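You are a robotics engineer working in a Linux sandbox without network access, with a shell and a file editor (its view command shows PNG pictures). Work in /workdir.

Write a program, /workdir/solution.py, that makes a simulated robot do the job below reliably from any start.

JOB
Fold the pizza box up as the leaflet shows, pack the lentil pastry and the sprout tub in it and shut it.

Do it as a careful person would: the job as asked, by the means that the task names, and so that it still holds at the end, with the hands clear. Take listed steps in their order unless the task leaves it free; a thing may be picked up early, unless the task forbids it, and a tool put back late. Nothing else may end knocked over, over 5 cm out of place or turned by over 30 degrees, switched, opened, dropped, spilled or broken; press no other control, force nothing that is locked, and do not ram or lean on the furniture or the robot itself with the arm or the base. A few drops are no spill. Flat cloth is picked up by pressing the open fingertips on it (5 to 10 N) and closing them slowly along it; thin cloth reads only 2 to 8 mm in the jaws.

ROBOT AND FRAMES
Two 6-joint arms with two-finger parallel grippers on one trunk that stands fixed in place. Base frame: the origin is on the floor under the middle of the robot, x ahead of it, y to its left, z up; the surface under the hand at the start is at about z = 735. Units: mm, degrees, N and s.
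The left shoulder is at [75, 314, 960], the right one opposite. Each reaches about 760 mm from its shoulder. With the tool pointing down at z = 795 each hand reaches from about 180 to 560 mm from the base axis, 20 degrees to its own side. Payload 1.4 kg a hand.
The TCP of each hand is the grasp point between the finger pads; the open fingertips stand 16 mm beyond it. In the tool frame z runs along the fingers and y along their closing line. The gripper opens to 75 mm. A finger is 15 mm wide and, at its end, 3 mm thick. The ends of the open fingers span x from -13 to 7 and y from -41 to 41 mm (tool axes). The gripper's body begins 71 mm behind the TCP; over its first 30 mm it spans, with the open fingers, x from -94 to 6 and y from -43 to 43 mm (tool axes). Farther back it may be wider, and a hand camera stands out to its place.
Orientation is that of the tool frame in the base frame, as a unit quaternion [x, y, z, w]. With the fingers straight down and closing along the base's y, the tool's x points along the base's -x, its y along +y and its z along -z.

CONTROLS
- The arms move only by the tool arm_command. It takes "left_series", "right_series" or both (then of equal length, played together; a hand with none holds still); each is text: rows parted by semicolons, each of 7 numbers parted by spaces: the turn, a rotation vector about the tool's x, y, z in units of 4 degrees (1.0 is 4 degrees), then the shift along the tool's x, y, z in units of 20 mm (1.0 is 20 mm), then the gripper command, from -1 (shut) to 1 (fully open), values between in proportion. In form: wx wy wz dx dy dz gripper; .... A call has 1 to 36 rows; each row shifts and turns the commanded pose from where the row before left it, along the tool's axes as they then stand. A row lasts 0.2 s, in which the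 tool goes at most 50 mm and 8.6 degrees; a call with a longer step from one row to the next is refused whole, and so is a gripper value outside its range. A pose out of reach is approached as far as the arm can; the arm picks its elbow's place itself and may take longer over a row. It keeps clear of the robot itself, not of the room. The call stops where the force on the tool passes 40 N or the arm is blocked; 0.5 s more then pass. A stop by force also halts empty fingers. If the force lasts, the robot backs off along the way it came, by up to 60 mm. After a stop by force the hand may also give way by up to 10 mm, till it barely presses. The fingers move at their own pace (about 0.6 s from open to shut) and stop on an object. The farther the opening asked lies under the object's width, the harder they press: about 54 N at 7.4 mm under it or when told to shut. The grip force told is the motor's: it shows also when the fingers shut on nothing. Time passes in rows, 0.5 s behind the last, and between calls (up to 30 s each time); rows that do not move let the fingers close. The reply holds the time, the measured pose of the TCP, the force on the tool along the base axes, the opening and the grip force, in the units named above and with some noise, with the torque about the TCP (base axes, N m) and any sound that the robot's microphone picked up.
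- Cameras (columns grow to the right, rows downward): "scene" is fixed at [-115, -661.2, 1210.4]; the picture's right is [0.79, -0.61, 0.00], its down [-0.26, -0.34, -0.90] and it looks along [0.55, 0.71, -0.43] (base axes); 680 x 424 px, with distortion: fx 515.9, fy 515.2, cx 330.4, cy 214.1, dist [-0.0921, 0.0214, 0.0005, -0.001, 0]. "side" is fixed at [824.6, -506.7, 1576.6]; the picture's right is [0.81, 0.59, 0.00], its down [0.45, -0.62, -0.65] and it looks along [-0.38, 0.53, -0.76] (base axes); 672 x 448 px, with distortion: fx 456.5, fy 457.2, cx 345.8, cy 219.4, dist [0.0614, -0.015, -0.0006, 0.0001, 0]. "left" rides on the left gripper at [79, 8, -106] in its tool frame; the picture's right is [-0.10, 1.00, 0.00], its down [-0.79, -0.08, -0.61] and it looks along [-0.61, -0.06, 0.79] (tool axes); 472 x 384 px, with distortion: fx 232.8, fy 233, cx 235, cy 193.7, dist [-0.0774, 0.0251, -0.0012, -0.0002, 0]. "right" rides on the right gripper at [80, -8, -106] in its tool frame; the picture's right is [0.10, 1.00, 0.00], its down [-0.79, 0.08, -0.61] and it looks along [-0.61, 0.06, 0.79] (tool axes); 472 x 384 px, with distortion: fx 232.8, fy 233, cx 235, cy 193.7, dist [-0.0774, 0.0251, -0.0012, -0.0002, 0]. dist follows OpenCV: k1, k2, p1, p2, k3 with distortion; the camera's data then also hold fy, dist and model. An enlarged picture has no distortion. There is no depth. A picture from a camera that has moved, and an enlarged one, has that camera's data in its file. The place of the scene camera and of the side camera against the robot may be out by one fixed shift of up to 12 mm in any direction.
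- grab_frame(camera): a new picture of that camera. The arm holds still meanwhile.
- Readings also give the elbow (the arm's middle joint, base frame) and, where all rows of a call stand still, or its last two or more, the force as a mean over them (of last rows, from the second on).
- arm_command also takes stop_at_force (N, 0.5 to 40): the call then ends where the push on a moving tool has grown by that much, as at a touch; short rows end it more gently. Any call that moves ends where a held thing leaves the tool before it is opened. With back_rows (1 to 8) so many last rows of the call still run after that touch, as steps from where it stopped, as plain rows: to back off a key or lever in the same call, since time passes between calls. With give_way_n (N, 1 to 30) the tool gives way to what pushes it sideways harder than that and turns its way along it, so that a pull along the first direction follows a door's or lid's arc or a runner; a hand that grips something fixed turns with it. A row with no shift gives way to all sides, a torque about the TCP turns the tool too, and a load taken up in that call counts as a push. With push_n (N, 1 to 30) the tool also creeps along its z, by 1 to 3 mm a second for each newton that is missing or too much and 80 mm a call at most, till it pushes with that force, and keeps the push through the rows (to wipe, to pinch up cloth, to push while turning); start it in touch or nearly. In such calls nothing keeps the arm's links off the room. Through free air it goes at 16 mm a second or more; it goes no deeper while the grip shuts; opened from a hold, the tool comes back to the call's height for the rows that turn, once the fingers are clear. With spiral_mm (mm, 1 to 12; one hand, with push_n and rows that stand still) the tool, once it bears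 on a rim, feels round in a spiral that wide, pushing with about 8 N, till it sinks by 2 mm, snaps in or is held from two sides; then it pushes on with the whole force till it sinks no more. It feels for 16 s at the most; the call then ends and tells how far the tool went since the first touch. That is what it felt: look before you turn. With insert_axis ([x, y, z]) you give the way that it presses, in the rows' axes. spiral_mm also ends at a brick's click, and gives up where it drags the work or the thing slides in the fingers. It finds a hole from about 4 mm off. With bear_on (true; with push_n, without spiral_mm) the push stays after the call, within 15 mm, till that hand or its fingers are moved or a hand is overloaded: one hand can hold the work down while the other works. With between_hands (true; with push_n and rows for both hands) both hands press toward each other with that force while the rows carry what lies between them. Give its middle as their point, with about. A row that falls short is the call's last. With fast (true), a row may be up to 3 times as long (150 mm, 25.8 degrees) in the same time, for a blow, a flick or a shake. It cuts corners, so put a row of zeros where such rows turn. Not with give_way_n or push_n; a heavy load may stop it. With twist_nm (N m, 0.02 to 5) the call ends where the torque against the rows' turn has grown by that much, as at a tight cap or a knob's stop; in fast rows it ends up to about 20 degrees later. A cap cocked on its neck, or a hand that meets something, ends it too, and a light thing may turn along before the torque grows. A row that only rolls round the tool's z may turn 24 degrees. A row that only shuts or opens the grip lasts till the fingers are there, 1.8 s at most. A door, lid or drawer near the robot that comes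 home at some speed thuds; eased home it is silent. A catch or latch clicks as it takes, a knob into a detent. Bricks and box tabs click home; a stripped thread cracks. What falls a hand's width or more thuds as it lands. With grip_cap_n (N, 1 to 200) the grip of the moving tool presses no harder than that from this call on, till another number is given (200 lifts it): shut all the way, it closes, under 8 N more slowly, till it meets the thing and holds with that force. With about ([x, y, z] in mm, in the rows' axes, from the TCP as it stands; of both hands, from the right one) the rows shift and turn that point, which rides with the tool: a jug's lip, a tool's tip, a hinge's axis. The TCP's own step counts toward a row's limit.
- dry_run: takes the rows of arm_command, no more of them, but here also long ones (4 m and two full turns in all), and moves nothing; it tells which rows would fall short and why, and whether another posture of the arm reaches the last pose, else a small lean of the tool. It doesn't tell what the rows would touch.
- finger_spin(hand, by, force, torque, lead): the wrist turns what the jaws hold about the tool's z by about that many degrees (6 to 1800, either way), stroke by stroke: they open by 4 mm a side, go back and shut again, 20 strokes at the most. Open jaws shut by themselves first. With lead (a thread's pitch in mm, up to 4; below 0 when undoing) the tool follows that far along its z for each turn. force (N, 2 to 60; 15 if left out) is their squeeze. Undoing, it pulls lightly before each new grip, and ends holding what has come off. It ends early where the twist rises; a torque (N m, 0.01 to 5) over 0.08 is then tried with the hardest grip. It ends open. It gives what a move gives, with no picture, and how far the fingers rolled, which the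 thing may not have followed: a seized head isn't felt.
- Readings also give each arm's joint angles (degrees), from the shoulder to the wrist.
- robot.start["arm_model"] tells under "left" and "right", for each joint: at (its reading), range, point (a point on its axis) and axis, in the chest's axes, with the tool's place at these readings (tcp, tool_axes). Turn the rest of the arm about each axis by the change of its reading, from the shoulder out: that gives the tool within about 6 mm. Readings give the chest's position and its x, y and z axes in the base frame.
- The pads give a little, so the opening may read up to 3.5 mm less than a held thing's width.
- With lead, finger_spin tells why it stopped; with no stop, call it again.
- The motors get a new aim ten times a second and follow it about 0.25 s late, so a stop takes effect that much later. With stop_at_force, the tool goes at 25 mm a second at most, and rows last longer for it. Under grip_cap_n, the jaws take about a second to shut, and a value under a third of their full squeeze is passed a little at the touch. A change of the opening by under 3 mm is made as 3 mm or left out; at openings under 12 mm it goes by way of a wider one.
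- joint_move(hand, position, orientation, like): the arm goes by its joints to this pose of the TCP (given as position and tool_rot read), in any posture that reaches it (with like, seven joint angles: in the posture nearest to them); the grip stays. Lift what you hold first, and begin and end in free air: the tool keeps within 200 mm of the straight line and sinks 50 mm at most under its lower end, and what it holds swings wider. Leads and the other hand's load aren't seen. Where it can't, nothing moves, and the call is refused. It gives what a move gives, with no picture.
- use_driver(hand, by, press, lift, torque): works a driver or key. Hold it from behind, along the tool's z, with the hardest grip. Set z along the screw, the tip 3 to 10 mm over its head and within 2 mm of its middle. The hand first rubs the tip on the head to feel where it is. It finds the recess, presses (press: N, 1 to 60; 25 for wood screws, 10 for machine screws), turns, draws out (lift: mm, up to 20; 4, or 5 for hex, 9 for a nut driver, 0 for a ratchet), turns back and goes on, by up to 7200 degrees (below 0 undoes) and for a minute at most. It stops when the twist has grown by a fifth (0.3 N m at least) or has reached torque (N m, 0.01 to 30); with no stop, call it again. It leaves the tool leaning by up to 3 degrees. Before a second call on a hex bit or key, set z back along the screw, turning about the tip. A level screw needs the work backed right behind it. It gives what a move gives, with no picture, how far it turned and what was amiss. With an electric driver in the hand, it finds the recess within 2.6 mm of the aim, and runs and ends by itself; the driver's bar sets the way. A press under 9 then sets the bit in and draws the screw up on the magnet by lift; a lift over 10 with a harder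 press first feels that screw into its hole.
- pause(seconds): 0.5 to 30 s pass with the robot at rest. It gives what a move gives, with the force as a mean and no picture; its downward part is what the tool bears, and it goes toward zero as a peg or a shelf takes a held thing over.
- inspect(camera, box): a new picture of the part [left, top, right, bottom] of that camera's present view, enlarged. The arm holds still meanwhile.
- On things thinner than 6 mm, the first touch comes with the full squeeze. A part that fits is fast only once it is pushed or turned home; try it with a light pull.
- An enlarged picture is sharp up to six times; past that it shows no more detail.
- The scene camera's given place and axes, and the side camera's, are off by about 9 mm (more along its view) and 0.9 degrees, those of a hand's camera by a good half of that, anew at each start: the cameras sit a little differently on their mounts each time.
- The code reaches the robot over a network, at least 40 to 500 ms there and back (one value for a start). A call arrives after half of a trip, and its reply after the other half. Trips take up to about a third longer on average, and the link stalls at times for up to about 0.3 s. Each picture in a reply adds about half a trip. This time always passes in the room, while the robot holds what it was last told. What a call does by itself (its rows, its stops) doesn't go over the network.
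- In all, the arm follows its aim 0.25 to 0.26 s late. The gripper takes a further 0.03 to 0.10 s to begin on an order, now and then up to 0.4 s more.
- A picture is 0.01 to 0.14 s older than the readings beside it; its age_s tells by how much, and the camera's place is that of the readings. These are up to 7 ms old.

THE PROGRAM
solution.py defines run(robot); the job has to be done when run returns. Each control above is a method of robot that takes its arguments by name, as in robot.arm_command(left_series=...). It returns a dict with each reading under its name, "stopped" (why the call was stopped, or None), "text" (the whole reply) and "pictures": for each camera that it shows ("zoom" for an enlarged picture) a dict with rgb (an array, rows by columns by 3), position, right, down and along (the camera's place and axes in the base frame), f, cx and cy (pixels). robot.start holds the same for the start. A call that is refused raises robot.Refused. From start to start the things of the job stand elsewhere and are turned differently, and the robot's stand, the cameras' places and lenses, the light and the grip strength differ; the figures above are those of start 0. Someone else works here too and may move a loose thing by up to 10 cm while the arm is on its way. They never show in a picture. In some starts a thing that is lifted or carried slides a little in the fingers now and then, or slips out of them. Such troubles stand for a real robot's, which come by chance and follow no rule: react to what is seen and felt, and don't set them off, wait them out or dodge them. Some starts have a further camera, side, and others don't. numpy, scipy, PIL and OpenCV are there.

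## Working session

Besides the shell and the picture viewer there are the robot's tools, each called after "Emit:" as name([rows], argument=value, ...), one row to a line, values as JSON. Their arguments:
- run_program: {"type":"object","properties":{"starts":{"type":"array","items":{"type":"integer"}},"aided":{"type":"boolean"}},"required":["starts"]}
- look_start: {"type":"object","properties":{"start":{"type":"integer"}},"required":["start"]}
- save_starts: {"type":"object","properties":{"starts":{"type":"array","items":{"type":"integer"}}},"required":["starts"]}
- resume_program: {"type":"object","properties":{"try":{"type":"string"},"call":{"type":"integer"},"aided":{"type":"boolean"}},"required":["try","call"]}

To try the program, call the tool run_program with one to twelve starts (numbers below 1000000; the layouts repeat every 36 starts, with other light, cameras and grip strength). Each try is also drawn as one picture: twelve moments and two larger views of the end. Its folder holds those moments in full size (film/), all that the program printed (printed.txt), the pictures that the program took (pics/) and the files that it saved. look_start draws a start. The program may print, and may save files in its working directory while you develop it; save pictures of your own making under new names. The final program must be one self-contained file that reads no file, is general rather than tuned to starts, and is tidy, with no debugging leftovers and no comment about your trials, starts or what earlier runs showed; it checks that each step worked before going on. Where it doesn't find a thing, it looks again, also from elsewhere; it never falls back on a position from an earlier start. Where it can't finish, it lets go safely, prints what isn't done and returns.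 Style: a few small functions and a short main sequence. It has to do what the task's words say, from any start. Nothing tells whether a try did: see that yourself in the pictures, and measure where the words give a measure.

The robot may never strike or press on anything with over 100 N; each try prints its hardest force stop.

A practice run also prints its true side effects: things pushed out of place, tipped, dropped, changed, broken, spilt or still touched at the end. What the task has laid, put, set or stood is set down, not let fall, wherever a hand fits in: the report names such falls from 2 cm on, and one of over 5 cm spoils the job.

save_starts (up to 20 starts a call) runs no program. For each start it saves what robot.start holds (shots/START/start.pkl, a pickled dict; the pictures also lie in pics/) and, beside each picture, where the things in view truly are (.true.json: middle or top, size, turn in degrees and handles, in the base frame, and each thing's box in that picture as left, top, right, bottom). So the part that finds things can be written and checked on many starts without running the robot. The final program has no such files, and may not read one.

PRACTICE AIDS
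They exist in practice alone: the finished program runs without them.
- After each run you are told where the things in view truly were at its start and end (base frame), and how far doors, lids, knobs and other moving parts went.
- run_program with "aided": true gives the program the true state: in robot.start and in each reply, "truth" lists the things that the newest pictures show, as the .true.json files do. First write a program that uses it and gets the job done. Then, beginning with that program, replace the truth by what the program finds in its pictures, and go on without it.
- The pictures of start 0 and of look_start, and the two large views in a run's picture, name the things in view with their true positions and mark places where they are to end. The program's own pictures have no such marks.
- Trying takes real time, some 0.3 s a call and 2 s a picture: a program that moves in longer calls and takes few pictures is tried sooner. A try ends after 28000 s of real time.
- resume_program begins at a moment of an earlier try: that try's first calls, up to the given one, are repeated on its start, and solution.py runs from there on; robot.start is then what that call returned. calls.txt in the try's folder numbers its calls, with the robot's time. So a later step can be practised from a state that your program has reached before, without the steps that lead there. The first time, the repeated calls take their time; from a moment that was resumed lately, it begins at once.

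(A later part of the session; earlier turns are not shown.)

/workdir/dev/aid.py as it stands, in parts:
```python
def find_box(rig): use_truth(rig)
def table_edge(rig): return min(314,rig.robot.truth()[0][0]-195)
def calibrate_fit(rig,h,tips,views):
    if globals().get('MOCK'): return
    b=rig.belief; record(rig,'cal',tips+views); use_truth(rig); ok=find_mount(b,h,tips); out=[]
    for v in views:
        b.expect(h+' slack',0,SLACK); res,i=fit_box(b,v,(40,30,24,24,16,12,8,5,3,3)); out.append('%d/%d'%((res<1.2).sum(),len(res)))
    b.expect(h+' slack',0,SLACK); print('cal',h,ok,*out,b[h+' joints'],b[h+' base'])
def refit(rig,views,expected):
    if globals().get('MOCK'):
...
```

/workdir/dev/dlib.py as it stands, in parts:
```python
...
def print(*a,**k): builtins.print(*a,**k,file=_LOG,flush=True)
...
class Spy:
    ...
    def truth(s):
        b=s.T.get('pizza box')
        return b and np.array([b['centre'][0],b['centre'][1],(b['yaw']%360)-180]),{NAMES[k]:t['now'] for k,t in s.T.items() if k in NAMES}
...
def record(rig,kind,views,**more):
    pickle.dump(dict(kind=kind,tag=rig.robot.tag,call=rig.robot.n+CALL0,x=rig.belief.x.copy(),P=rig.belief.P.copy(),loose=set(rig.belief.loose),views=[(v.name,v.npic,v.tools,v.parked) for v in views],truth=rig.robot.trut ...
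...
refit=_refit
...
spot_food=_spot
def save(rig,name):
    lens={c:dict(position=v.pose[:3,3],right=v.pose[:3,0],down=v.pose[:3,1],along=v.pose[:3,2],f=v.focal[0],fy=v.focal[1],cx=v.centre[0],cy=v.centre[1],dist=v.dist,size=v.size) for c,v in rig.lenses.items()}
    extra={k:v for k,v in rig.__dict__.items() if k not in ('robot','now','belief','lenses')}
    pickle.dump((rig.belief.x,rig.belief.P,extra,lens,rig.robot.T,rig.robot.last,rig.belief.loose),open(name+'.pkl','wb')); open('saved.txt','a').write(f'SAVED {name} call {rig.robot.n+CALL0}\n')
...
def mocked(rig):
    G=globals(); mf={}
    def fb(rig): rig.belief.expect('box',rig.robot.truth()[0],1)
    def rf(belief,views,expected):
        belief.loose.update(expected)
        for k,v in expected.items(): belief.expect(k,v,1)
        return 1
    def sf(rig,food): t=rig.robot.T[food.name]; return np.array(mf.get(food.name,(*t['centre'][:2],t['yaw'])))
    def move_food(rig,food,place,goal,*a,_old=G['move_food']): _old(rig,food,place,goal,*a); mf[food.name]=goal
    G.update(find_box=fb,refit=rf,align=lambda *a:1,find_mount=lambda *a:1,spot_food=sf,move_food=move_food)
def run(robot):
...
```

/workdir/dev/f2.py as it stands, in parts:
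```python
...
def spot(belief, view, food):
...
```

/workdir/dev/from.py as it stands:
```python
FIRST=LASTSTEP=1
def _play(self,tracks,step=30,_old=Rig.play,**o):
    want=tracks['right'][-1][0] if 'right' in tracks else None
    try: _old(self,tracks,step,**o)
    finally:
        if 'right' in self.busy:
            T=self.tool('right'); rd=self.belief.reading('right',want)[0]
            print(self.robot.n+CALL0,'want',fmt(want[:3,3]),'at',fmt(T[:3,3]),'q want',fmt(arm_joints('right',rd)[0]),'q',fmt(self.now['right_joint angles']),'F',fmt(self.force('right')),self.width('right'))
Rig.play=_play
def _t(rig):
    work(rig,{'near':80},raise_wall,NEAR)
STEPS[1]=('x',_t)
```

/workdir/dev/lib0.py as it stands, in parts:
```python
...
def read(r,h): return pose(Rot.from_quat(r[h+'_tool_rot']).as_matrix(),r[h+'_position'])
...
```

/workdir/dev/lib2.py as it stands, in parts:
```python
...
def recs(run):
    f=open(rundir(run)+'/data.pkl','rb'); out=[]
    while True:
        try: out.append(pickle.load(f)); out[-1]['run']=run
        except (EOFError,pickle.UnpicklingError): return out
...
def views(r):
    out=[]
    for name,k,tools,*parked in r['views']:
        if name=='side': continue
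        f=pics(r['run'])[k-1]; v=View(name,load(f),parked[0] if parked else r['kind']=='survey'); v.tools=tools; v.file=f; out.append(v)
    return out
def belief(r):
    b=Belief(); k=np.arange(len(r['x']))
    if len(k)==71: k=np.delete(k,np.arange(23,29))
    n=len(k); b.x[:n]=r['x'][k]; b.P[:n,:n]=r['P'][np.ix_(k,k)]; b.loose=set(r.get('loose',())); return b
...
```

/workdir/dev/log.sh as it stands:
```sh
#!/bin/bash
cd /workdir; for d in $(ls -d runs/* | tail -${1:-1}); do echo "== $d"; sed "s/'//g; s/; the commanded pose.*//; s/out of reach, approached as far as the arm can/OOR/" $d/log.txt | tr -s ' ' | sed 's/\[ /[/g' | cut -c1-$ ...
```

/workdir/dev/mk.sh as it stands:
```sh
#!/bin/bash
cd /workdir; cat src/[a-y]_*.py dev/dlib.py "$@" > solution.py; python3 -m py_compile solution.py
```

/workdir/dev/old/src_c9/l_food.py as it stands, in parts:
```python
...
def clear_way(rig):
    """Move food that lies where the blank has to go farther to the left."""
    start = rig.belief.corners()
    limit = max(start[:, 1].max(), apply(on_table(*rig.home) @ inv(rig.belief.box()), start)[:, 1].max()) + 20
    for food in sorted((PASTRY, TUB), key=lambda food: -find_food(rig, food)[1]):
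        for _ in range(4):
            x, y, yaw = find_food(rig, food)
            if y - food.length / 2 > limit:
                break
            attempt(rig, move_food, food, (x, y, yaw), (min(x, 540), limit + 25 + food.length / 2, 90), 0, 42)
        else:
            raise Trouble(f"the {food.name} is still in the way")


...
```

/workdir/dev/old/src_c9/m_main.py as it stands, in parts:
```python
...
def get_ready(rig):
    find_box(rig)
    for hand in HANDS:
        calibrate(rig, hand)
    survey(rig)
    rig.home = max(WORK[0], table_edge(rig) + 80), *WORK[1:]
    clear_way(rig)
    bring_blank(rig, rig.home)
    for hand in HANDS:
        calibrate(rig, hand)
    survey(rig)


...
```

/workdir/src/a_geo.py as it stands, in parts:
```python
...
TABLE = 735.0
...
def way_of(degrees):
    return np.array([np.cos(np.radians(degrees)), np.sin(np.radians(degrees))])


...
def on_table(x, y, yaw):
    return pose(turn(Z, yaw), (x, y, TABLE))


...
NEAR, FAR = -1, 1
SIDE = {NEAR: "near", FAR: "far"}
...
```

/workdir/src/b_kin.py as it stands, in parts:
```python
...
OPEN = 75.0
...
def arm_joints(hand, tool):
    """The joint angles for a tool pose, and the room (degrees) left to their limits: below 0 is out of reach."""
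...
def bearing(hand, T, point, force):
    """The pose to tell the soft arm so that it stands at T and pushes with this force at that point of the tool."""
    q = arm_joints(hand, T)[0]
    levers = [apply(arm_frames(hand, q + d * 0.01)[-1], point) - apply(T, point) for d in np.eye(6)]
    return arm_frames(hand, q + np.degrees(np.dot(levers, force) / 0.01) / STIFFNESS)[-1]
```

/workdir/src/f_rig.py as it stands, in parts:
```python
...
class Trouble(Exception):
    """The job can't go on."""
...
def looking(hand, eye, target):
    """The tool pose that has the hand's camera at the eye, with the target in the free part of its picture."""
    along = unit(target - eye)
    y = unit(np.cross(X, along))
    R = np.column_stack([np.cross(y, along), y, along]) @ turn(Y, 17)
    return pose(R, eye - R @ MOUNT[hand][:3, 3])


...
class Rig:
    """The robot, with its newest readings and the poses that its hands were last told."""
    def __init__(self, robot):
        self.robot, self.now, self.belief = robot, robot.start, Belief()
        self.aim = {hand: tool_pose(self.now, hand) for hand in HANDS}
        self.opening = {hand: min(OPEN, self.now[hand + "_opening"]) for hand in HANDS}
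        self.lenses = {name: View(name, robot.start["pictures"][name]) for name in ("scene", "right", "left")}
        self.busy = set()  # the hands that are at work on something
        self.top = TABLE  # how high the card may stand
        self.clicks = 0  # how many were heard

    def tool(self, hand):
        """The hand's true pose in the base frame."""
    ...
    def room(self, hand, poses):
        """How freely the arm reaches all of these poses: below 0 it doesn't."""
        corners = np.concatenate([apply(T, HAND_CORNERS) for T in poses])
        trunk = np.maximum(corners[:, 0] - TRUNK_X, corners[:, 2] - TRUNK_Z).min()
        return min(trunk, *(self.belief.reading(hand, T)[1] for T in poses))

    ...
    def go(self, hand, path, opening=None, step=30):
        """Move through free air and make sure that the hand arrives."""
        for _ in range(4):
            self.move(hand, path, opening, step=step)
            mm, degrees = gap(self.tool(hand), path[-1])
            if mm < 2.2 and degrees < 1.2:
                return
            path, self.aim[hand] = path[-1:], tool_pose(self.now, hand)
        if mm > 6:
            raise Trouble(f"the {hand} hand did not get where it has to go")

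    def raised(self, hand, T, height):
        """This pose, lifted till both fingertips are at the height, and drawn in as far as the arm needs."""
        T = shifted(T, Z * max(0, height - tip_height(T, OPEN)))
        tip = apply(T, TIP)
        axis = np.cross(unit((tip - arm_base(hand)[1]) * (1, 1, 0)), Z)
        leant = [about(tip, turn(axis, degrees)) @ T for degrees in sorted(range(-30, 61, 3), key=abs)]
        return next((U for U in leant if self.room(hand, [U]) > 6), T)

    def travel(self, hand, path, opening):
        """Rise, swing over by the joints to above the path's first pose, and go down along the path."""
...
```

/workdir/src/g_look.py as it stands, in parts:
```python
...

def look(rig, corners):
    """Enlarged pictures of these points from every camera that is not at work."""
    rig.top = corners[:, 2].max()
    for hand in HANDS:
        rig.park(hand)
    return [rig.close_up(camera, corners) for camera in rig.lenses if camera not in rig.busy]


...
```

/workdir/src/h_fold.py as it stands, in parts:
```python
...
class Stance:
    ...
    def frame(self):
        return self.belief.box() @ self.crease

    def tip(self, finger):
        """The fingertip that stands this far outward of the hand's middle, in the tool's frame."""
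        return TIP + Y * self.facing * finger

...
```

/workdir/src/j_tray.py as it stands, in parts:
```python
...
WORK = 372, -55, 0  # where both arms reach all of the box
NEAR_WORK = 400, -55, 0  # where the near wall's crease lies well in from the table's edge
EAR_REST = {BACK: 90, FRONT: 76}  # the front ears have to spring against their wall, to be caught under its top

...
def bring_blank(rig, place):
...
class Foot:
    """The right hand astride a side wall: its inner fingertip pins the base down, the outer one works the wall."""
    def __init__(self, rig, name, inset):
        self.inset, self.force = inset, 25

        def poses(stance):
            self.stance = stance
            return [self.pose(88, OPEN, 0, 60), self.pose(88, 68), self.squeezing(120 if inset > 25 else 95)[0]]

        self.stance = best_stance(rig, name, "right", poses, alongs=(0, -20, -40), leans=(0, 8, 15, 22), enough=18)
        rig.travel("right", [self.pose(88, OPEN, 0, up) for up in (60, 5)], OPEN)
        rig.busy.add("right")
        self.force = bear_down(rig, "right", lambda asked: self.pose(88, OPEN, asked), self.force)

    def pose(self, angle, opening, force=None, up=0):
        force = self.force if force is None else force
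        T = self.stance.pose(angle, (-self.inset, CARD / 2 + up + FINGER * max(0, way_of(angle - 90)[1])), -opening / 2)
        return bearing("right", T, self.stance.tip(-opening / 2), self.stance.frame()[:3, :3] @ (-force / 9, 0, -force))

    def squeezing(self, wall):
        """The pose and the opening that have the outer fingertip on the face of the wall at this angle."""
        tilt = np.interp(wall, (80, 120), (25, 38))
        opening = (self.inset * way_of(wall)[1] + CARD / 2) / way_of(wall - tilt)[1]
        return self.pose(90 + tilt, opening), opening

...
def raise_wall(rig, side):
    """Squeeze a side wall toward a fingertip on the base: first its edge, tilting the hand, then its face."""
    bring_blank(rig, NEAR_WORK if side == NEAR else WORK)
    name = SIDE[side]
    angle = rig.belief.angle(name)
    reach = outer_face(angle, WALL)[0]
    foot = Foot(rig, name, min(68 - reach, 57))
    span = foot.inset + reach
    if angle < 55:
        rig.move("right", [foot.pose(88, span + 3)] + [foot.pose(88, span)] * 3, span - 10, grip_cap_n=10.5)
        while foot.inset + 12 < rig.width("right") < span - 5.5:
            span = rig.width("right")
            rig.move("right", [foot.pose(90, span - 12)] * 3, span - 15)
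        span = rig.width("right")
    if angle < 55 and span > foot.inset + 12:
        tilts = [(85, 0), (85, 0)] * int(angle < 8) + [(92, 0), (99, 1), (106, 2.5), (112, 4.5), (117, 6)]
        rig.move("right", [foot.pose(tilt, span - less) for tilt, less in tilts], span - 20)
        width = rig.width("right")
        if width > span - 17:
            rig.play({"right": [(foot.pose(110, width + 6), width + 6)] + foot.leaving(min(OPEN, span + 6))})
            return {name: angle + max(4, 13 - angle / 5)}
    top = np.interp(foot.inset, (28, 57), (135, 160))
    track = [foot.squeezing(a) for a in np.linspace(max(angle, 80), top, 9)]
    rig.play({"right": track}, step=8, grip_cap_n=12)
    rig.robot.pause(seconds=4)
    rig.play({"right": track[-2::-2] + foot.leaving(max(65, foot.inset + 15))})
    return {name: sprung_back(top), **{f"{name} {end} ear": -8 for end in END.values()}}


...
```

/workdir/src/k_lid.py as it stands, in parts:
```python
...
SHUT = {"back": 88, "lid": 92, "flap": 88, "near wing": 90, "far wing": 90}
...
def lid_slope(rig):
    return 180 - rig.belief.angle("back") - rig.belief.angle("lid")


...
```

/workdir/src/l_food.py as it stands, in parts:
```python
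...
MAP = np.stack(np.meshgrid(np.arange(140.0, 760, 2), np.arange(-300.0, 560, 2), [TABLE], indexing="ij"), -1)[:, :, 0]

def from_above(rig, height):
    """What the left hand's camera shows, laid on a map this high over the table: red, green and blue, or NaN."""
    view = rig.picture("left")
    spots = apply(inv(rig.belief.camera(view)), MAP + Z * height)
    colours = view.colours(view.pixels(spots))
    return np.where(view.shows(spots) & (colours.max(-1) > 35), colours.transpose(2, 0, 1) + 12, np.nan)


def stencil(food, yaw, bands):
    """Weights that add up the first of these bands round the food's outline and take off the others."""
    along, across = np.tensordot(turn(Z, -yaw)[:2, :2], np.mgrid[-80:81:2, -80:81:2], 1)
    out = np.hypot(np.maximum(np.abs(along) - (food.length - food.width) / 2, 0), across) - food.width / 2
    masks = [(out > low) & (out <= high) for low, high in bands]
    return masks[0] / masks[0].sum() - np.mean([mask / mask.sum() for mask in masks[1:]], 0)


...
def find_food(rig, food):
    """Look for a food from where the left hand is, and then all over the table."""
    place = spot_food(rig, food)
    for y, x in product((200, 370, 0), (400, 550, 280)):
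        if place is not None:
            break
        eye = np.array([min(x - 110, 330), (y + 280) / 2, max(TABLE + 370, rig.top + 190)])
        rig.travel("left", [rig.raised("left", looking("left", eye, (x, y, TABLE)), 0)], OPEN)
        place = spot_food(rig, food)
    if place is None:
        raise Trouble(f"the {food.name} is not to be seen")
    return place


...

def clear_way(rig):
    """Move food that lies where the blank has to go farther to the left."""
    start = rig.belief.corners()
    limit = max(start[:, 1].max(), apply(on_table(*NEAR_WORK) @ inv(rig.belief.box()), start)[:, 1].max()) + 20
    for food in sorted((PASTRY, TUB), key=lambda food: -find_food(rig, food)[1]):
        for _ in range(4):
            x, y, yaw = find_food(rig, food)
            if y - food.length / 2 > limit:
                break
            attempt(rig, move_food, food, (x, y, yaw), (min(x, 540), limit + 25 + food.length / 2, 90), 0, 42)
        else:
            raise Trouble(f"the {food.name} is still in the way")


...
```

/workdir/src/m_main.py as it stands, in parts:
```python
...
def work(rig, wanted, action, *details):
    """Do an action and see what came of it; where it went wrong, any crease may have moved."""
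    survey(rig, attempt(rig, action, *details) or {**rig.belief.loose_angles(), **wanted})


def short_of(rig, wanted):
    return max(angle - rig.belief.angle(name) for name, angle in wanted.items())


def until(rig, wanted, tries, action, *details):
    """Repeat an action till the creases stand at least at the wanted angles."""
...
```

Emit:
resume_program(try="072_start13", call=252)

```text
start 13: the program ran to its end; ended at 435 s after 17 calls; force stops 0; side effects: none; picture: runs/074_start13/film.png
truly, at the start (base frame, mm): pizza box middle [473.0, -244.0, 736.0], turned 174.0 degrees; lentil pastry middle [352.0, 35.0, 749.0], turned -63.0 degrees; pizza box inside top [473.0, -246.0, 738.0], turned 174.0 degrees; sprout tub middle [543.0, 70.0, 752.0], turned -60.0 degrees; pizza box right side middle [363.0, -233.0, 736.0], turned to 0.0 degrees (shut 90.0, open 0.0); pizza box right back ear middle [351.0, -347.0, 736.0], turned to 0.0 degrees (shut 90.0, open 0.0); pizza box back wall middle [461.0, -359.0, 736.0], turned to -0.0 degrees (shut 90.0, open 0.0); pizza box right front ear middle [375.0, -116.0, 736.0], turned to -0.0 degrees (shut 90.0, open 0.0); pizza box right lid wing middle [349.0, -462.0, 736.0], turned to 0.0 degrees (shut 90.0, open 0.0); pizza box front wall middle [485.0, -129.0, 736.0], turned to -0.0 degrees (shut 90.0, open 0.0); pizza box lid middle [450.0, -469.0, 736.0], turned to 0.0 degrees (shut 90.0, open 0.0); pizza box left side middle [583.0, -256.0, 736.0], turned to 0.0 degrees (shut 90.0, open 0.0); pizza box left back ear middle [571.0, -370.0, 736.0], turned to 0.0 degrees (shut 90.0, open 0.0); pizza box wall top middle [488.0, -102.0, 736.0], turned to -0.0 degrees (shut 90.0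, open 0.0); pizza box inner wall middle [491.0, -75.0, 736.0], turned to 0.0 degrees (shut 90.0, open 0.0); pizza box left lid wing middle [549.0, -483.0, 736.0], turned to 0.0 degrees (shut 90.0, open 0.0)
truly, at the end (base frame, mm): pizza box middle [426.0, -60.0, 736.0], turned 178.0 degrees; lentil pastry middle [352.0, 239.0, 750.0], turned -90.0 degrees; pizza box inside top [426.0, -62.0, 738.0], turned 178.0 degrees; sprout tub middle [549.0, 215.0, 752.0], turned -43.0 degrees; pizza box lid middle [419.0, -286.0, 737.0], turned to -0.0 degrees (shut 90.0, open 0.0); pizza box right lid wing middle [319.0, -287.0, 737.0], turned to 0.9 degrees (shut 90.0, open 0.0); pizza box lid flap middle [416.0, -392.0, 737.0], turned to 0.8 degrees (shut 90.0, open 0.0); pizza box right back ear middle [316.0, -172.0, 750.0], turned to 0.1 degrees (shut 90.0, open 0.0); pizza box inner wall middle [431.0, 110.0, 737.0], turned to -0.0 degrees (shut 90.0, open 0.0); pizza box right front ear middle [323.0, 60.0, 749.0], turned to -0.0 degrees (shut 90.0, open 0.0); pizza box left lid wing middle [520.0, -293.0, 737.0], turned to 0.7 degrees (shut 90.0, open 0.0); pizza box back wall middle [423.0, -176.0, 737.0], turned to 0.0 degrees (shut 90.0, open 0.0); pizza box wall top middle [430.0, 83.0, 737.0], turned to 0.7 degrees (shut 90.0, open 0.0); pizza box front wall middle [429.0, 55.0, 737.0], turned to 0.2 degrees (shut 90.0, open 0.0); pizza box left back ear middle [533.0, -179.0, 737.0], turned to 0.0 degrees (shut 90.0, open 0.0); pizza box left front ear middle [540.0, 54.0, 737.0], turned to 0.2 degrees (shut 90.0, open 0.0)
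truly, parts that move: pizza box right side turns from 90 (shut) to 0 (open) degrees: 0 at the start, 0 to 65.3 on the way, 32.8 at the end; pizza box right back ear turns from 90 (shut) to 0 (open) degrees: 0 at the start, 0 to 0.1 on the way, 0.1 at the end; pizza box back wall turns from 90 (shut) to 0 (open) degrees: -0 at the start, -0 to 0.3 on the way, 0 at the end; pizza box right front ear turns from 90 (shut) to 0 (open) degrees: -0 at the start, -0 to -0 on the way, -0 at the end; pizza box right lid wing turns from 90 (shut) to 0 (open) degrees: 0 at the start, 0 to 1 on the way, 0.9 at the end; pizza box front wall turns from 90 (shut) to 0 (open) degrees: -0 at the start, -0 to 0.2 on the way, 0.2 at the end; pizza box lid turns from 90 (shut) to 0 (open) degrees: 0 at the start, -0.3 to 0 on the way, -0 at the end; pizza box left side turns from 90 (shut) to 0 (open) degrees: 0 at the start, 0 to 0.3 on the way, 0.3 at the end
```

```bash
cd /workdir; cat $(ls -d runs/* | tail -1)/log.txt
```

```text
257 want [303,-73,746] at [307,-76,750] q want [47,37,112,27,86,-40] q [47,36,0,112,27,87,-39] F [-4,-1,14] 74.8
258 want [299,-72,742] at [307,-76,750] q want [47,37,113,26,84,-40] q [47,37,0,112,27,87,-39] F [-3,3,20] 74.8
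259 want [298,-71,740] at [307,-76,749] q want [47,38,113,26,83,-40] q [47,36,0,112,27,87,-39] F [-3,4,23] 74.8
260 want [302,-71,739] at [311,-76,749] q want [47,38,112,26,83,-40] q [47,37,0,112,27,87,-40] F [-1,0,25] 63.8
261 want [357,-65,739] at [329,-77,761] q want [37,57,79,56,71,-57] q [37,56,0,78,65,69,-55] F [0,5,17] 47.3
262 want [312,-76,754] at [311,-77,753] q want [46,37,110,30,87,-40] q [46,37,0,110,30,86,-40] F [0,2,2] 69.8
263 want [312,-77,813] at [312,-77,812] q want [46,29,106,42,86,-40] q [46,30,0,106,42,86,-40] F [2,2,-3] 69.9
rwall -1 [415,-59,-1] e[11,-1,-0]
DONE 17 calls t 433.4 real 12
```

```bash
cd /workdir/dev; cat > g1.py <<'E'
from lib2 import *
r=[r for r in recs('072_start13') if r['kind']=='survey' and r['call']<=254][-1]; b=belief(r); refit(b,views(r),r['expected'])
class R: pass
rig=Rig.__new__(Rig); rig.belief=b; rig.travel=lambda *a:0; rig.busy=set()
import lib2; lib2.bear_down=lambda *a:30
for x,name in ((b['box'][0],'near'),(400,'near'),(378,'near'),(372,'far')):
  b.x[0]=x
  for inset in (25,57):
    f=Foot(rig,name,inset); s=f.stance; print(round(x),name,inset,s.facing,s.along,s.lean)
    for a in (80,120,135,160)[:3 if inset==25 else 4]:
        f.force=30; T,o=f.squeezing(a); f.force=0; T0,_=f.squeezing(a)
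        print('  ',a,'%.0f'%o,T0[:3,3].round(),T[:3,3].round(),arm_joints('right',T0)[0].round(),arm_joints('right',T)[0].round(),'%.0f'%rig.room('right',[T0]))
E
python3 g1.py
```

```text
409 near 25 1 -20 0
   80 32 [340. -77. 760.] [370. -65. 733.] [ 37.  58.  74.  68.  75. -55.] [ 37.  60.  74.  59.  77. -59.] 22
   120 23 [348. -77. 759.] [390. -64. 717.] [ 34.  74.  48.  90.  69. -61.] [ 34.  75.  49.  78.  73. -67.] 1
   135 19 [350. -77. 758.] [392. -65. 716.] [ 34.  75.  47.  91.  69. -61.] [ 34.  76.  48.  78.  73. -67.] 1
409 near 57 1 -20 22
   80 70 [354. -83. 767.] [373. -95. 745.] [ 28.  49.  89.  53.  59. -59.] [ 28.  50.  89.  49.  65. -62.] 36
   120 51 [368. -83. 767.] [403. -92. 730.] [ 25.  65.  64.  77.  54. -65.] [ 25.  66.  64.  68.  61. -69.] 13
   135 42 [372. -83. 764.] [408. -92. 727.] [ 25.  66.  62.  78.  54. -65.] [ 25.  68.  62.  68.  61. -70.] 13
   160 25 [379. -83. 759.] [417. -92. 720.] [ 25.  68.  58.  79.  54. -65.] [ 24.  70.  59.  69.  62. -71.] 12
400 near 25 1 -20 0
   80 32 [331. -77. 760.] [360. -65. 734.] [ 38.  56.  77.  66.  75. -54.] [ 38.  58.  78.  57.  77. -58.] 24
   120 23 [339. -77. 759.] [381. -64. 718.] [ 35.  71.  54.  87.  69. -60.] [ 35.  73.  54.  75.  72. -67.] 4
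   135 19 [340. -77. 758.] [383. -64. 716.] [ 35.  72.  53.  88.  69. -61.] [ 34.  73.  53.  75.  72. -67.] 3
400 near 57 1 -20 15
   80 70 [345. -81. 768.] [366. -85. 746.] [ 31.  50.  86.  57.  64. -57.] [ 31.  52.  87.  51.  68. -61.] 32
   120 51 [359. -81. 768.] [396. -83. 731.] [ 28.  66.  61.  81.  59. -63.] [ 28.  68.  61.  70.  65. -69.] 10
   135 42 [363. -81. 765.] [401. -83. 727.] [ 28.  67.  59.  81.  59. -64.] [ 28.  69.  59.  71.  65. -69.] 9
   160 25 [370. -82. 759.] [410. -84. 721.] [ 27.  70.  55.  83.  59. -64.] [ 27.  71.  55.  72.  65. -70.] 8
378 near 25 1 -20 0
   80 32 [309. -77. 760.] [339. -65. 735.] [ 40.  53.  85.  62.  74. -52.] [ 40.  54.  85.  53.  76. -57.] 27
   120 23 [317. -77. 759.] [359. -64. 719.] [ 36.  66.  65.  81.  68. -59.] [ 36.  67.  65.  69.  72. -65.] 9
   135 19 [318. -77. 758.] [361. -64. 718.] [ 36.  67.  64.  81.  68. -59.] [ 36.  68.  64.  69.  72. -65.] 9
378 near 57 1 -20 8
   80 70 [323. -79. 768.] [346. -76. 746.] [ 36.  50.  87.  59.  69. -55.] [ 35.  51.  88.  52.  72. -58.] 30
   120 51 [338. -79. 768.] [376. -74. 730.] [ 32.  65.  64.  81.  63. -61.] [ 32.  66.  64.  70.  68. -67.] 10
   135 42 [341. -79. 765.] [381. -75. 727.] [ 32.  66.  62.  81.  63. -62.] [ 32.  67.  62.  70.  68. -67.] 9
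   160 25 [348. -80. 760.] [390. -75. 721.] [ 31.  68.  59.  83.  64. -62.] [ 31.  70.  59.  71.  68. -68.] 8
372 far 25 -1 -20 0
   80 32 [441. -79. 760.] [397. -81. 728.] [ 41.  43. 104.  14. 106. -51.] [ 41.  45. 105.  19.  98. -47.] 68
   120 23 [432. -79. 759.] [383. -84. 717.] [ 45.  41. 116.  -6. 116. -51.] [ 45.  43. 117.   1. 105. -45.] 57
   135 19 [431. -79. 758.] [381. -84. 715.] [ 45.  41. 116.  -6. 116. -51.] [ 45.  43. 117.   1. 105. -45.] 57
372 far 57 -1 -20 0
   80 70 [426. -79. 768.] [388. -80. 739.] [ 42.  40. 107.  14. 107. -50.] [ 42.  42. 108.  18.  99. -45.] 66
   120 51 [412. -79. 768.] [367. -83. 728.] [ 47.  38. 120.  -5. 117. -49.] [ 47.  40. 121.   1. 107. -43.] 53
   135 42 [408. -78. 765.] [362. -83. 725.] [ 47.  38. 120.  -6. 117. -49.] [ 48.  40. 121.   0. 107. -42.] 53
   160 25 [401. -78. 760.] [354. -83. 720.] [ 48.  39. 121.  -7. 118. -48.] [ 48.  40. 122.  -1. 107. -42.] 52
```

```bash
cd /workdir; python3 - <<'E'
def sub(f,a,b):
    s=open(f).read(); assert s.count(a)==1,(f,a,s.count(a)); open(f,'w').write(s.replace(a,b))
sub('src/j_tray.py','''NEAR_WORK = 400, -55, 0  # where the near wall's crease lies well in from the table's edge
''','')
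sub('src/j_tray.py','NEAR_WORK if side == NEAR else WORK','rig.home if side == NEAR else WORK')
sub('src/f_rig.py','''        self.clicks = 0  # how many were heard
''','''        self.clicks = 0  # how many were heard
        self.home = None  # the nearest place for the blank that has all of its base on the table
''')
sub('src/l_food.py','on_table(*NEAR_WORK)','on_table(*rig.home)')
sub('src/m_main.py','''    clear_way(rig)
    bring_blank(rig, NEAR_WORK)''','''    rig.home = max(WORK[0], table_edge(rig) + 80), *WORK[1:]
    clear_way(rig)
    bring_blank(rig, rig.home)''')
sub('src/l_food.py','''        eye = np.array([min(x - 110, 330), (y + 280) / 2, max(TABLE + 370, rig.top + 190)])
        rig.travel("left", [rig.raised("left", looking("left", eye, (x, y, TABLE)), 0)], OPEN)
''','''        look_at(rig, x, y)
''')
s=open('src/l_food.py').read(); a=s.index('MAP = '); b=s.index('def stencil')
block=s[a:b]; open('src/l_food.py','w').write(s[:a]+'\n'+s[b:])
open('src/g_look.py','a').write('''

def look_at(rig, x, y):
    """Hold the left hand's camera high over the table, aimed at this spot."""
    eye = np.array([min(x - 110, 330), (y + 280) / 2, max(TABLE + 370, rig.top + 190)])
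    rig.travel("left", [rig.raised("left", looking("left", eye, (x, y, TABLE)), 0)], OPEN)


'''+block[block.index('def from_above'):]+'''def table_edge(rig):
    """How far ahead of the robot the table's wood begins, to the left of the blank."""
    look_at(rig, 370, 250)
    red, _, blue = from_above(rig, 0)[:, :, np.abs(MAP[0, :, 1] - 280) < 100]
    orange = np.log(red / blue)
    wood = np.nansum(np.sign(orange - np.nanmedian(orange[MAP[:, 0, 0] > 370]) + 0.3), 1)
    return MAP[np.cumsum(wood).argmin(), 0, 0]
''')
sub('src/g_look.py','''looking

def look(''','''looking

'''+block[:block.index('\n')]+'''


def look(''')
sub('src/j_tray.py','''        return bearing("right", T, self.stance.tip(-opening / 2), self.stance.frame()[:3, :3] @ (-force / 9, 0, -force))''','''        push = force * np.array([self.back * way_of(angle - 90)[1] - 0.11, 0, -1])
        return bearing("right", T, self.stance.tip(-opening / 2), self.stance.frame()[:3, :3] @ push)''')
sub('src/j_tray.py','''        self.inset, self.force = inset, 25
''','''        self.inset, self.force = inset, 25
        self.back = 0.3 if name == "near" else 0  # tilted toward the robot, the hand tends to shove the blank away
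''')
sub('src/j_tray.py','if width > span - 17:','if width > span - 17 or foot.inset < 28:')
sub('src/j_tray.py','self.squeezing(120 if inset > 25 else 95)','self.squeezing(95 if inset < 28 else 120)')
sub('src/m_main.py','''    for _ in range(4):
        until(rig, {"flap": 48}, 3, fold_flap)
        work(rig, SHUT, shut)
        if lid_slope(rig) < 4 and short_of(rig, SHUT) < 30:
            return
    raise Trouble("the lid would not stay shut")''','''    for _ in range(4):
        if lid_slope(rig) > 4:
            until(rig, {"flap": 48}, 3, fold_flap)
            work(rig, SHUT, shut)
    if lid_slope(rig) > 4 or short_of(rig, {name + " wing": 45 for name in SIDE.values()}) > 0:
        raise Trouble("the lid would not stay shut with its wings inside")''')
s=open('dev/dlib.py').read()
s=s.replace("G.update(find_box=fb,","G.update(table_edge=lambda rig:(look_at(rig,370,250),min(314,rig.robot.truth()[0][0]-195))[1],find_box=fb,")
s=s.replace("def save(","""def _edge(rig,_old=table_edge):
    e=_old(rig); record(rig,'edge',[rig.robot.view]); print('edge',e); return e
table_edge=_edge
def save(""")
open('dev/dlib.py','w').write(s)
E
sed -n 1,16p src/l_food.py; dev/go.sh 31; echo "LASTSTEP=1" > dev/from.py; dev/mk.sh dev/from.py
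```

```text
# ---------------------------------------------------------------- the food

Food = namedtuple("Food", "name length width height squeeze")
PASTRY = Food("lentil pastry", 116, 44, 29, 4)
TUB = Food("sprout tub", 56, 56, 34, 8)


def stencil(food, yaw, bands):
    """Weights that add up the first of these bands round the food's outline and take off the others."""
    along, across = np.tensordot(turn(Z, -yaw)[:2, :2], np.mgrid[-80:81:2, -80:81:2], 1)
    out = np.hypot(np.maximum(np.abs(along) - (food.length - food.width) / 2, 0), across) - food.width / 2
    masks = [(out > low) & (out <= high) for low, high in bands]
    return masks[0] / masks[0].sum() - np.mean([mask / mask.sum() for mask in masks[1:]], 0)

mock ok 721 calls 1218 s {'let_go/l': 6, 'raise_lid/r': 1}
```

Emit:
run_program(starts=[31,13,19,12], aided=true)

```text
start 31: the program ran to its end; ended at 761 s after 516 calls; force stops 2, the hardest at 47 N; side effects: none; picture: runs/075_start31/film.png
truly, at the start (base frame, mm): pizza box middle [528.0, -180.0, 736.0], turned 171.0 degrees; lentil pastry middle [453.0, 108.0, 749.0], turned -116.0 degrees; pizza box inside top [527.0, -181.0, 738.0], turned 171.0 degrees; sprout tub middle [574.0, 137.0, 752.0], turned -114.0 degrees; pizza box right front ear middle [437.0, -46.0, 736.0], turned to -0.0 degrees (shut 90.0, open 0.0); pizza box right side middle [418.0, -162.0, 736.0], turned to 0.0 degrees (shut 90.0, open 0.0); pizza box right back ear middle [400.0, -276.0, 736.0], turned to 0.0 degrees (shut 90.0, open 0.0); pizza box inner wall middle [554.0, -12.0, 736.0], turned to 0.0 degrees (shut 90.0, open 0.0); pizza box wall top middle [550.0, -38.0, 736.0], turned to -0.0 degrees (shut 90.0, open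 0.0); pizza box front wall middle [546.0, -65.0, 736.0], turned to -0.0 degrees (shut 90.0, open 0.0); pizza box back wall middle [509.0, -294.0, 736.0], turned to -0.0 degrees (shut 90.0, open 0.0); pizza box right lid wing middle [392.0, -390.0, 736.0], turned to 0.0 degrees (shut 90.0, open 0.0); pizza box lid middle [492.0, -403.0, 736.0], turned to 0.0 degrees (shut 90.0, open 0.0); pizza box left side middle [637.0, -197.0, 736.0], turned to 0.0 degrees (shut 90.0, open 0.0); pizza box left front ear middle [655.0, -81.0, 736.0], turned to -0.0 degrees (shut 90.0, open 0.0); pizza box left back ear middle [619.0, -311.0, 736.0], turned to 0.0 degrees (shut 90.0, open 0.0)
truly, at the end (base frame, mm): pizza box middle [385.0, -60.0, 736.0], turned 179.0 degrees; lentil pastry middle [451.0, 238.0, 750.0], turned 90.0 degrees; pizza box inside top [385.0, -62.0, 738.0], turned 179.0 degrees; sprout tub middle [550.0, 210.0, 752.0], turned -107.0 degrees; pizza box lid middle [382.0, -287.0, 737.0], turned to -0.0 degrees (shut 90.0, open 0.0); pizza box lid flap middle [381.0, -392.0, 737.0], turned to 0.8 degrees (shut 90.0, open 0.0); pizza box right lid wing middle [282.0, -288.0, 737.0], turned to 0.8 degrees (shut 90.0, open 0.0); pizza box right back ear middle [295.0, -174.0, 760.0], turned to 0.1 degrees (shut 90.0, open 0.0); pizza box left lid wing middle [483.0, -291.0, 737.0], turned to 0.3 degrees (shut 90.0, open 0.0); pizza box inner wall middle [387.0, 110.0, 737.0], turned to 0.0 degrees (shut 90.0, open 0.0); pizza box right front ear middle [298.0, 58.0, 760.0], turned to 0.1 degrees (shut 90.0, open 0.0); pizza box back wall middle [384.0, -176.0, 737.0], turned to 0.0 degrees (shut 90.0, open 0.0); pizza box wall top middle [387.0, 83.0,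 737.0], turned to 0.8 degrees (shut 90.0, open 0.0); pizza box left back ear middle [482.0, -174.0, 760.0], turned to -25.4 degrees (shut 90.0, open 0.0); pizza box front wall middle [387.0, 56.0, 737.0], turned to 0.1 degrees (shut 90.0, open 0.0); pizza box left front ear middle [486.0, 53.0, 760.0], turned to -25.4 degrees (shut 90.0, open 0.0)
truly, parts that move: pizza box right front ear turns from 90 (shut) to 0 (open) degrees: -0 at the start, -14.1 to 0.1 on the way, 0.1 at the end; pizza box right side turns from 90 (shut) to 0 (open) degrees: 0 at the start, 0 to 142.9 on the way, 84 at the end; pizza box right back ear turns from 90 (shut) to 0 (open) degrees: 0 at the start, -14.4 to 0.1 on the way, 0.1 at the end; pizza box inner wall turns from 90 (shut) to 0 (open) degrees: 0 at the start, 0 to 0.1 on the way, 0 at the end; pizza box wall top turns from 90 (shut) to 0 (open) degrees: -0 at the start, -0 to 1.3 on the way, 0.8 at the end; pizza box front wall turns from 90 (shut) to 0 (open) degrees: -0 at the start, -0.1 to 0.3 on the way, 0.1 at the end; pizza box back wall turns from 90 (shut) to 0 (open) degrees: -0 at the start, -0.1 to 0.2 on the way, 0 at the end; pizza box right lid wing turns from 90 (shut) to 0 (open) degrees: 0 at the start, 0 to 1 on the way, 0.8 at the end

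start 13: the program ran to its end; ended at 889 s after 529 calls; force stops 1, the hardest at 40 N; side effects: none; picture: runs/075_start13/film.png
truly, at the start (base frame, mm): pizza box middle [473.0, -244.0, 736.0], turned 174.0 degrees; lentil pastry middle [352.0, 35.0, 749.0], turned -63.0 degrees; pizza box inside top [473.0, -246.0, 738.0], turned 174.0 degrees; sprout tub middle [543.0, 70.0, 752.0], turned -60.0 degrees; pizza box right side middle [363.0, -233.0, 736.0], turned to 0.0 degrees (shut 90.0, open 0.0); pizza box right back ear middle [351.0, -347.0, 736.0], turned to 0.0 degrees (shut 90.0, open 0.0); pizza box back wall middle [461.0, -359.0, 736.0], turned to -0.0 degrees (shut 90.0, open 0.0); pizza box right front ear middle [375.0, -116.0, 736.0], turned to -0.0 degrees (shut 90.0, open 0.0); pizza box right lid wing middle [349.0, -462.0, 736.0], turned to 0.0 degrees (shut 90.0, open 0.0); pizza box front wall middle [485.0, -129.0, 736.0], turned to -0.0 degrees (shut 90.0, open 0.0); pizza box lid middle [450.0, -469.0, 736.0], turned to 0.0 degrees (shut 90.0, open 0.0); pizza box left side middle [583.0, -256.0, 736.0], turned to 0.0 degrees (shut 90.0, open 0.0); pizza box left back ear middle [571.0, -370.0, 736.0], turned to 0.0 degrees (shut 90.0, open 0.0); pizza box wall top middle [488.0, -102.0, 736.0], turned to -0.0 degrees (shut 90.0, open 0.0); pizza box inner wall middle [491.0, -75.0, 736.0], turned to 0.0 degrees (shut 90.0, open 0.0); pizza box left lid wing middle [549.0, -483.0, 736.0], turned to 0.0 degrees (shut 90.0, open 0.0)
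truly, at the end (base frame, mm): pizza box middle [385.0, -60.0, 736.0], turned 180.0 degrees; lentil pastry middle [354.0, 237.0, 750.0], turned -91.0 degrees; pizza box inside top [385.0, -61.0, 738.0], turned 180.0 degrees; sprout tub middle [545.0, 213.0, 752.0], turned -45.0 degrees; pizza box lid middle [383.0, -286.0, 736.0], turned to -0.0 degrees (shut 90.0, open 0.0); pizza box lid flap middle [382.0, -392.0, 737.0], turned to 0.0 degrees (shut 90.0, open 0.0); pizza box right lid wing middle [282.0, -288.0, 737.0], turned to 0.9 degrees (shut 90.0, open 0.0); pizza box right back ear middle [293.0, -174.0, 760.0], turned to -0.2 degrees (shut 90.0, open 0.0); pizza box left lid wing middle [483.0, -290.0, 737.0], turned to 0.4 degrees (shut 90.0, open 0.0); pizza box inner wall middle [386.0, 111.0, 737.0], turned to -0.0 degrees (shut 90.0, open 0.0); pizza box right front ear middle [295.0, 59.0, 760.0], turned to -0.1 degrees (shut 90.0, open 0.0); pizza box back wall middle [384.0, -175.0, 736.0], turned to 0.0 degrees (shut 90.0, open 0.0); pizza box wall top middle [386.0, 84.0, 737.0], turned to 0.5 degrees (shut 90.0, open 0.0); pizza box left back ear middle [481.0, -174.0, 760.0], turned to -21.8 degrees (shut 90.0, open 0.0); pizza box front wall middle [386.0, 56.0, 737.0], turned to 0.2 degrees (shut 90.0, open 0.0); pizza box left front ear middle [484.0, 55.0, 760.0], turned to -21.8 degrees (shut 90.0, open 0.0)
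truly, parts that move: pizza box right side turns from 90 (shut) to 0 (open) degrees: 0 at the start, 0 to 138.1 on the way, 80.4 at the end; pizza box right back ear turns from 90 (shut) to 0 (open) degrees: 0 at the start, -7.4 to 0.1 on the way, -0.2 at the end; pizza box back wall turns from 90 (shut) to 0 (open) degrees: -0 at the start, -0.1 to 0.3 on the way, 0 at the end; pizza box right front ear turns from 90 (shut) to 0 (open) degrees: -0 at the start, -7.4 to 0.1 on the way, -0.1 at the end; pizza box right lid wing turns from 90 (shut) to 0 (open) degrees: 0 at the start, 0 to 1.1 on the way, 0.9 at the end; pizza box front wall turns from 90 (shut) to 0 (open) degrees: -0 at the start, -0.1 to 0.4 on the way, 0.2 at the end; pizza box lid turns from 90 (shut) to 0 (open) degrees: 0 at the start, -0.3 to 0.1 on the way, -0 at the end; pizza box left side turns from 90 (shut) to 0 (open) degrees: 0 at the start, 0 to 151.2 on the way, 87.9 at the end

start 19: the program ran to its end; ended at 672 s after 373 calls; force stops 0; side effects: none; picture: runs/075_start19/film.png
truly, at the start (base frame, mm): pizza box middle [367.0, -239.0, 736.0], turned -179.0 degrees; lentil pastry middle [269.0, 35.0, 749.0], turned -101.0 degrees; pizza box inside top [367.0, -241.0, 738.0], turned -179.0 degrees; sprout tub middle [400.0, 64.0, 752.0], turned -114.0 degrees; pizza box right side middle [256.0, -242.0, 736.0], turned to 0.0 degrees (shut 90.0, open 0.0); pizza box back wall middle [369.0, -355.0, 736.0], turned to -0.0 degrees (shut 90.0, open 0.0); pizza box inner wall middle [362.0, -69.0, 736.0], turned to 0.0 degrees (shut 90.0, open 0.0); pizza box right back ear middle [259.0, -357.0, 736.0], turned to 0.0 degrees (shut 90.0, open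 0.0); pizza box right front ear middle [253.0, -124.0, 736.0], turned to -0.0 degrees (shut 90.0, open 0.0); pizza box wall top middle [363.0, -96.0, 736.0], turned to -0.0 degrees (shut 90.0, open 0.0); pizza box front wall middle [364.0, -123.0, 736.0], turned to -0.0 degrees (shut 90.0, open 0.0); pizza box left side middle [477.0, -236.0, 736.0], turned to 0.0 degrees (shut 90.0, open 0.0); pizza box left back ear middle [480.0, -351.0, 736.0], turned to 0.0 degrees (shut 90.0, open 0.0); pizza box lid middle [372.0, -465.0, 736.0], turned to 0.0 degrees (shut 90.0, open 0.0); pizza box right lid wing middle [272.0, -471.0, 736.0], turned to 0.0 degrees (shut 90.0, open 0.0); pizza box left front ear middle [474.0, -119.0, 736.0], turned to -0.0 degrees (shut 90.0, open 0.0)
truly, at the end (base frame, mm): pizza box middle [378.0, -63.0, 736.0], turned 179.0 degrees; lentil pastry middle [261.0, 231.0, 750.0], turned -91.0 degrees; pizza box inside top [378.0, -65.0, 738.0], turned 179.0 degrees; sprout tub middle [397.0, 208.0, 752.0], turned -94.0 degrees; pizza box lid middle [374.0, -289.0, 737.0], turned to -0.1 degrees (shut 90.0, open 0.0); pizza box lid flap middle [373.0, -395.0, 737.0], turned to 0.5 degrees (shut 90.0, open 0.0); pizza box right lid wing middle [274.0, -291.0, 737.0], turned to 0.6 degrees (shut 90.0, open 0.0); pizza box right back ear middle [285.0, -177.0, 760.0], turned to -0.8 degrees (shut 90.0, open 0.0); pizza box left lid wing middle [475.0, -294.0, 737.0], turned to 0.6 degrees (shut 90.0, open 0.0); pizza box inner wall middle [380.0, 107.0, 737.0], turned to -0.0 degrees (shut 90.0, open 0.0); pizza box right front ear middle [288.0, 56.0, 760.0], turned to -0.8 degrees (shut 90.0, open 0.0); pizza box back wall middle [376.0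, -179.0, 737.0], turned to 0.1 degrees (shut 90.0, open 0.0); pizza box wall top middle [380.0, 80.0, 737.0], turned to 0.6 degrees (shut 90.0, open 0.0); pizza box left back ear middle [468.0, -179.0, 760.0], turned to -7.8 degrees (shut 90.0, open 0.0); pizza box front wall middle [379.0, 53.0, 737.0], turned to 0.0 degrees (shut 90.0, open 0.0); pizza box left front ear middle [472.0, 53.0, 760.0], turned to -7.8 degrees (shut 90.0, open 0.0)
truly, parts that move: pizza box right side turns from 90 (shut) to 0 (open) degrees: 0 at the start, 0 to 137.6 on the way, 80.9 at the end; pizza box back wall turns from 90 (shut) to 0 (open) degrees: -0 at the start, -0.1 to 0.6 on the way, 0.1 at the end; pizza box inner wall turns from 90 (shut) to 0 (open) degrees: 0 at the start, 0 to 0 on the way, -0 at the end; pizza box right back ear turns from 90 (shut) to 0 (open) degrees: 0 at the start, -4.5 to 0.1 on the way, -0.8 at the end; pizza box right front ear turns from 90 (shut) to 0 (open) degrees: -0 at the start, -4.4 to -0 on the way, -0.8 at the end; pizza box wall top turns from 90 (shut) to 0 (open) degrees: -0 at the start, -0 to 1.4 on the way, 0.6 at the end; pizza box front wall turns from 90 (shut) to 0 (open) degrees: -0 at the start, -0.1 to 0.4 on the way, 0 at the end; pizza box left side turns from 90 (shut) to 0 (open) degrees: 0 at the start, 0 to 144.9 on the way, 85 at the end

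start 12: the program ran to its end; ended at 256 s after 180 calls; force stops 0; side effects: pie box on the floor; picture: runs/075_start12/film.png
truly, at the start (base frame, mm): pizza box middle [501.0, -88.0, 736.0], turned -168.0 degrees; lentil pastry middle [429.0, 225.0, 749.0], turned -66.0 degrees; pizza box inside top [501.0, -90.0, 738.0], turned -168.0 degrees; sprout tub middle [601.0, 161.0, 752.0], turned -95.0 degrees; pizza box right side middle [393.0, -110.0, 736.0], turned to 0.0 degrees (shut 90.0, open 0.0); pizza box right back ear middle [416.0, -223.0, 736.0], turned to 0.0 degrees (shut 90.0, open 0.0); pizza box right front ear middle [369.0, 5.0, 736.0], turned to -0.0 degrees (shut 90.0, open 0.0); pizza box back wall middle [524.0, -201.0, 736.0], turned to -0.0 degrees (shut 90.0, open 0.0); pizza box right lid wing middle [449.0, -333.0, 736.0], turned to 0.0 degrees (shut 90.0, open 0.0); pizza box front wall middle [478.0, 25.0, 736.0], turned to -0.0 degrees (shut 90.0, open 0.0); pizza box wall top middle [472.0, 52.0, 736.0], turned to -0.0 degrees (shut 90.0, open 0.0); pizza box lid middle [547.0, -310.0, 736.0], turned to 0.0 degrees (shut 90.0, open 0.0); pizza box inner wall middle [467.0, 79.0, 736.0], turned to 0.0 degrees (shut 90.0, open 0.0); pizza box left side middle [610.0, -66.0, 736.0], turned to 0.0 degrees (shut 90.0, open 0.0); pizza box left back ear middle [633.0, -179.0, 736.0], turned to 0.0 degrees (shut 90.0, open 0.0); pizza box left front ear middle [586.0, 49.0, 736.0], turned to -0.0 degrees (shut 90.0, open 0.0)
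truly, at the end (base frame, mm): pizza box middle [445.0, 28.0, 2.0], turned -175.0 degrees; lentil pastry middle [429.0, 225.0, 749.0], turned -66.0 degrees; pizza box inside top [446.0, 27.0, 3.0], turned -175.0 degrees; sprout tub middle [548.0, 212.0, 752.0], turned -90.0 degrees
truly, parts that move: pizza box right side turns from 90 (shut) to 0 (open) degrees: 0 at the start, 0 to 0.1 on the way, 0.1 at the end; pizza box right back ear turns from 90 (shut) to 0 (open) degrees: 0 at the start, 0 to 0 on the way, 0 at the end; pizza box right front ear turns from 90 (shut) to 0 (open) degrees: -0 at the start, -0 to 0.1 on the way, 0.1 at the end; pizza box back wall turns from 90 (shut) to 0 (open) degrees: -0 at the start, -0.2 to -0 on the way, 0 at the end; pizza box right lid wing turns from 90 (shut) to 0 (open) degrees: 0 at the start, 0 to 0.4 on the way, 0.4 at the end; pizza box front wall turns from 90 (shut) to 0 (open) degrees: -0 at the start, -0.1 to 0.1 on the way, 0 at the end; pizza box wall top turns from 90 (shut) to 0 (open) degrees: -0 at the start, -0 to 0.5 on the way, 0.5 at the end; pizza box lid turns from 90 (shut) to 0 (open) degrees: 0 at the start, 0 to 0.2 on the way, -0 at the end
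```

```bash
cd /workdir; dev/log.sh 4 110 | sed 's/rwall -1/N/g; s/rwall 1/F/g; s/near://g; s/far://g'
```

```text
== runs/075_start12
cal 92 off [-1,-2,-0] [501,-88,12] | edge 288.0 | drag [369,-51,2] | cal 68 off [-2,-1,0] |  # 125 heard: thud, thud, thud | N [445,28,5] q18 e[-50,-57,-4] near=82 | N q17 e[-50,-53,-4] near=82 | fold_sides: the box is not to be made out in the pictures | drag q22 e[-226,-102,-5] near=82 | drag q25 e[-281,-243,-1] near=80 | raise_wall: the box is not to be made out in the pictures |  # 177 left hand OOR: row 4 (row 4: joint 4 at its end (1 is at the shoulder); short by 2.0 mm |  # 178 left hand OOR: row 1 (row 1: joint 4 at its end (1 is at the shoulder); short by 3.0 mm |  # 179 left hand OOR: row 1 (row 1: joint 4 at its end (1 is at the shoulder); short by 3.0 mm |  # 180 left hand OOR: row 1 (row 1: joint 4 at its end (1 is at the shoulder); short by 3.0 mm | fold_sides: the left hand did not get where it has to go | STOPPED | 
== runs/075_start13
cal 85 off [-4,-2,0] [473,-244,-6] | edge 242.0 | pastry e[-6,13,-3] | pastry e[-2,11,-3] | drag [379,-65,-4] | cal 70 off [-5,0,0] | N 8 |  # 177 stopped in row 4 (right hand): F 40 N | raise_wall: the right hand met too much resistance | N [382,-66,-4] | N [390,-68,-4] 20 | drag [382,-60,-3] | N [394,-63,-4] 25 | drag [385,-59,-2] | N [396,-62,-3] 30 | drag [386,-59,-2] | N [399,-62,-2] | drag [383,-58,-1] | N [393,-59,-1] 35 | drag [384,-57,-1] | N 73 | N [387,-59,-1] 81 | F 14 | F [384,-59,0] 26 | F 33 | F 76 | F 88 FFE:-22 FBE:-22 | DONE 529 calls t 888.0 real 560 | 
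== runs/075_start19
cal 88 off [-1,3,0] [367,-239,1] | edge 140.0 | pastry e[-2,14,2] | ut tub e[-7,11,0] | ut tub e[-7,11,0] | pastry e[-6,12,2] | drag [368,-68,-1] | cal 90 off [2,4,0] | N 4 | N 8 | N 17 | N [377,-70,-1] 26 | N [389,-71,-1] 30 | drag [374,-61,0] | N [379,-61,-1] 36 | N 72 | N 80 | N | F 8 | F 21 | F [376,-63,-1] 30 | F 75 | F 85 FFE:-8 FBE:-8 | DONE 373 calls t 670.9 real 394 | 
== runs/075_start31
cal 81 off [-5,1,-0] [528,-180,-9] | edge 286.0 | pastry e[-10,9,2] | ut tub e[-13,6,0] | ut tub e[-13,6,0] | pastry e[-6,11,-1] |  # 103 left hand OOR: row 3 (row 3: the arm would meet the robots body; short by 8.0 mm and 0 |  # 104 left hand OOR: row 1 (row 1: the arm would meet the robots body; short by 6.0 mm and 0 |  # 105 left hand OOR: row 1 (row 1: the arm would meet the robots body; short by 7.0 mm and 0 |  # 106 stopped in row 5 (left hand): F 47 N | drag [399,-75,-4] | drag [381,-58,-2] | cal 57 off [-7,1,0] | N 7 | N 19 | N 24 | N [388,-60,-2] 30 | N 35 | N 65 |  # 286 stopped in row 14 (right hand): the held thing left the tool |  # 288 stopped in row 8 (right hand): F 46 N | raise_wall: the right hand met too much resistance | N [394,-63,-1] 70 | drag [385,-59,-1] | N 80 | N 84 | F 8 | F 20 | F 29 | F 34 | F 23 | F 33 | F 40 | F 78 | F 89 FFE:-25 FBE:-25 | DONE 516 calls t 760.7 real 484 | 
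```

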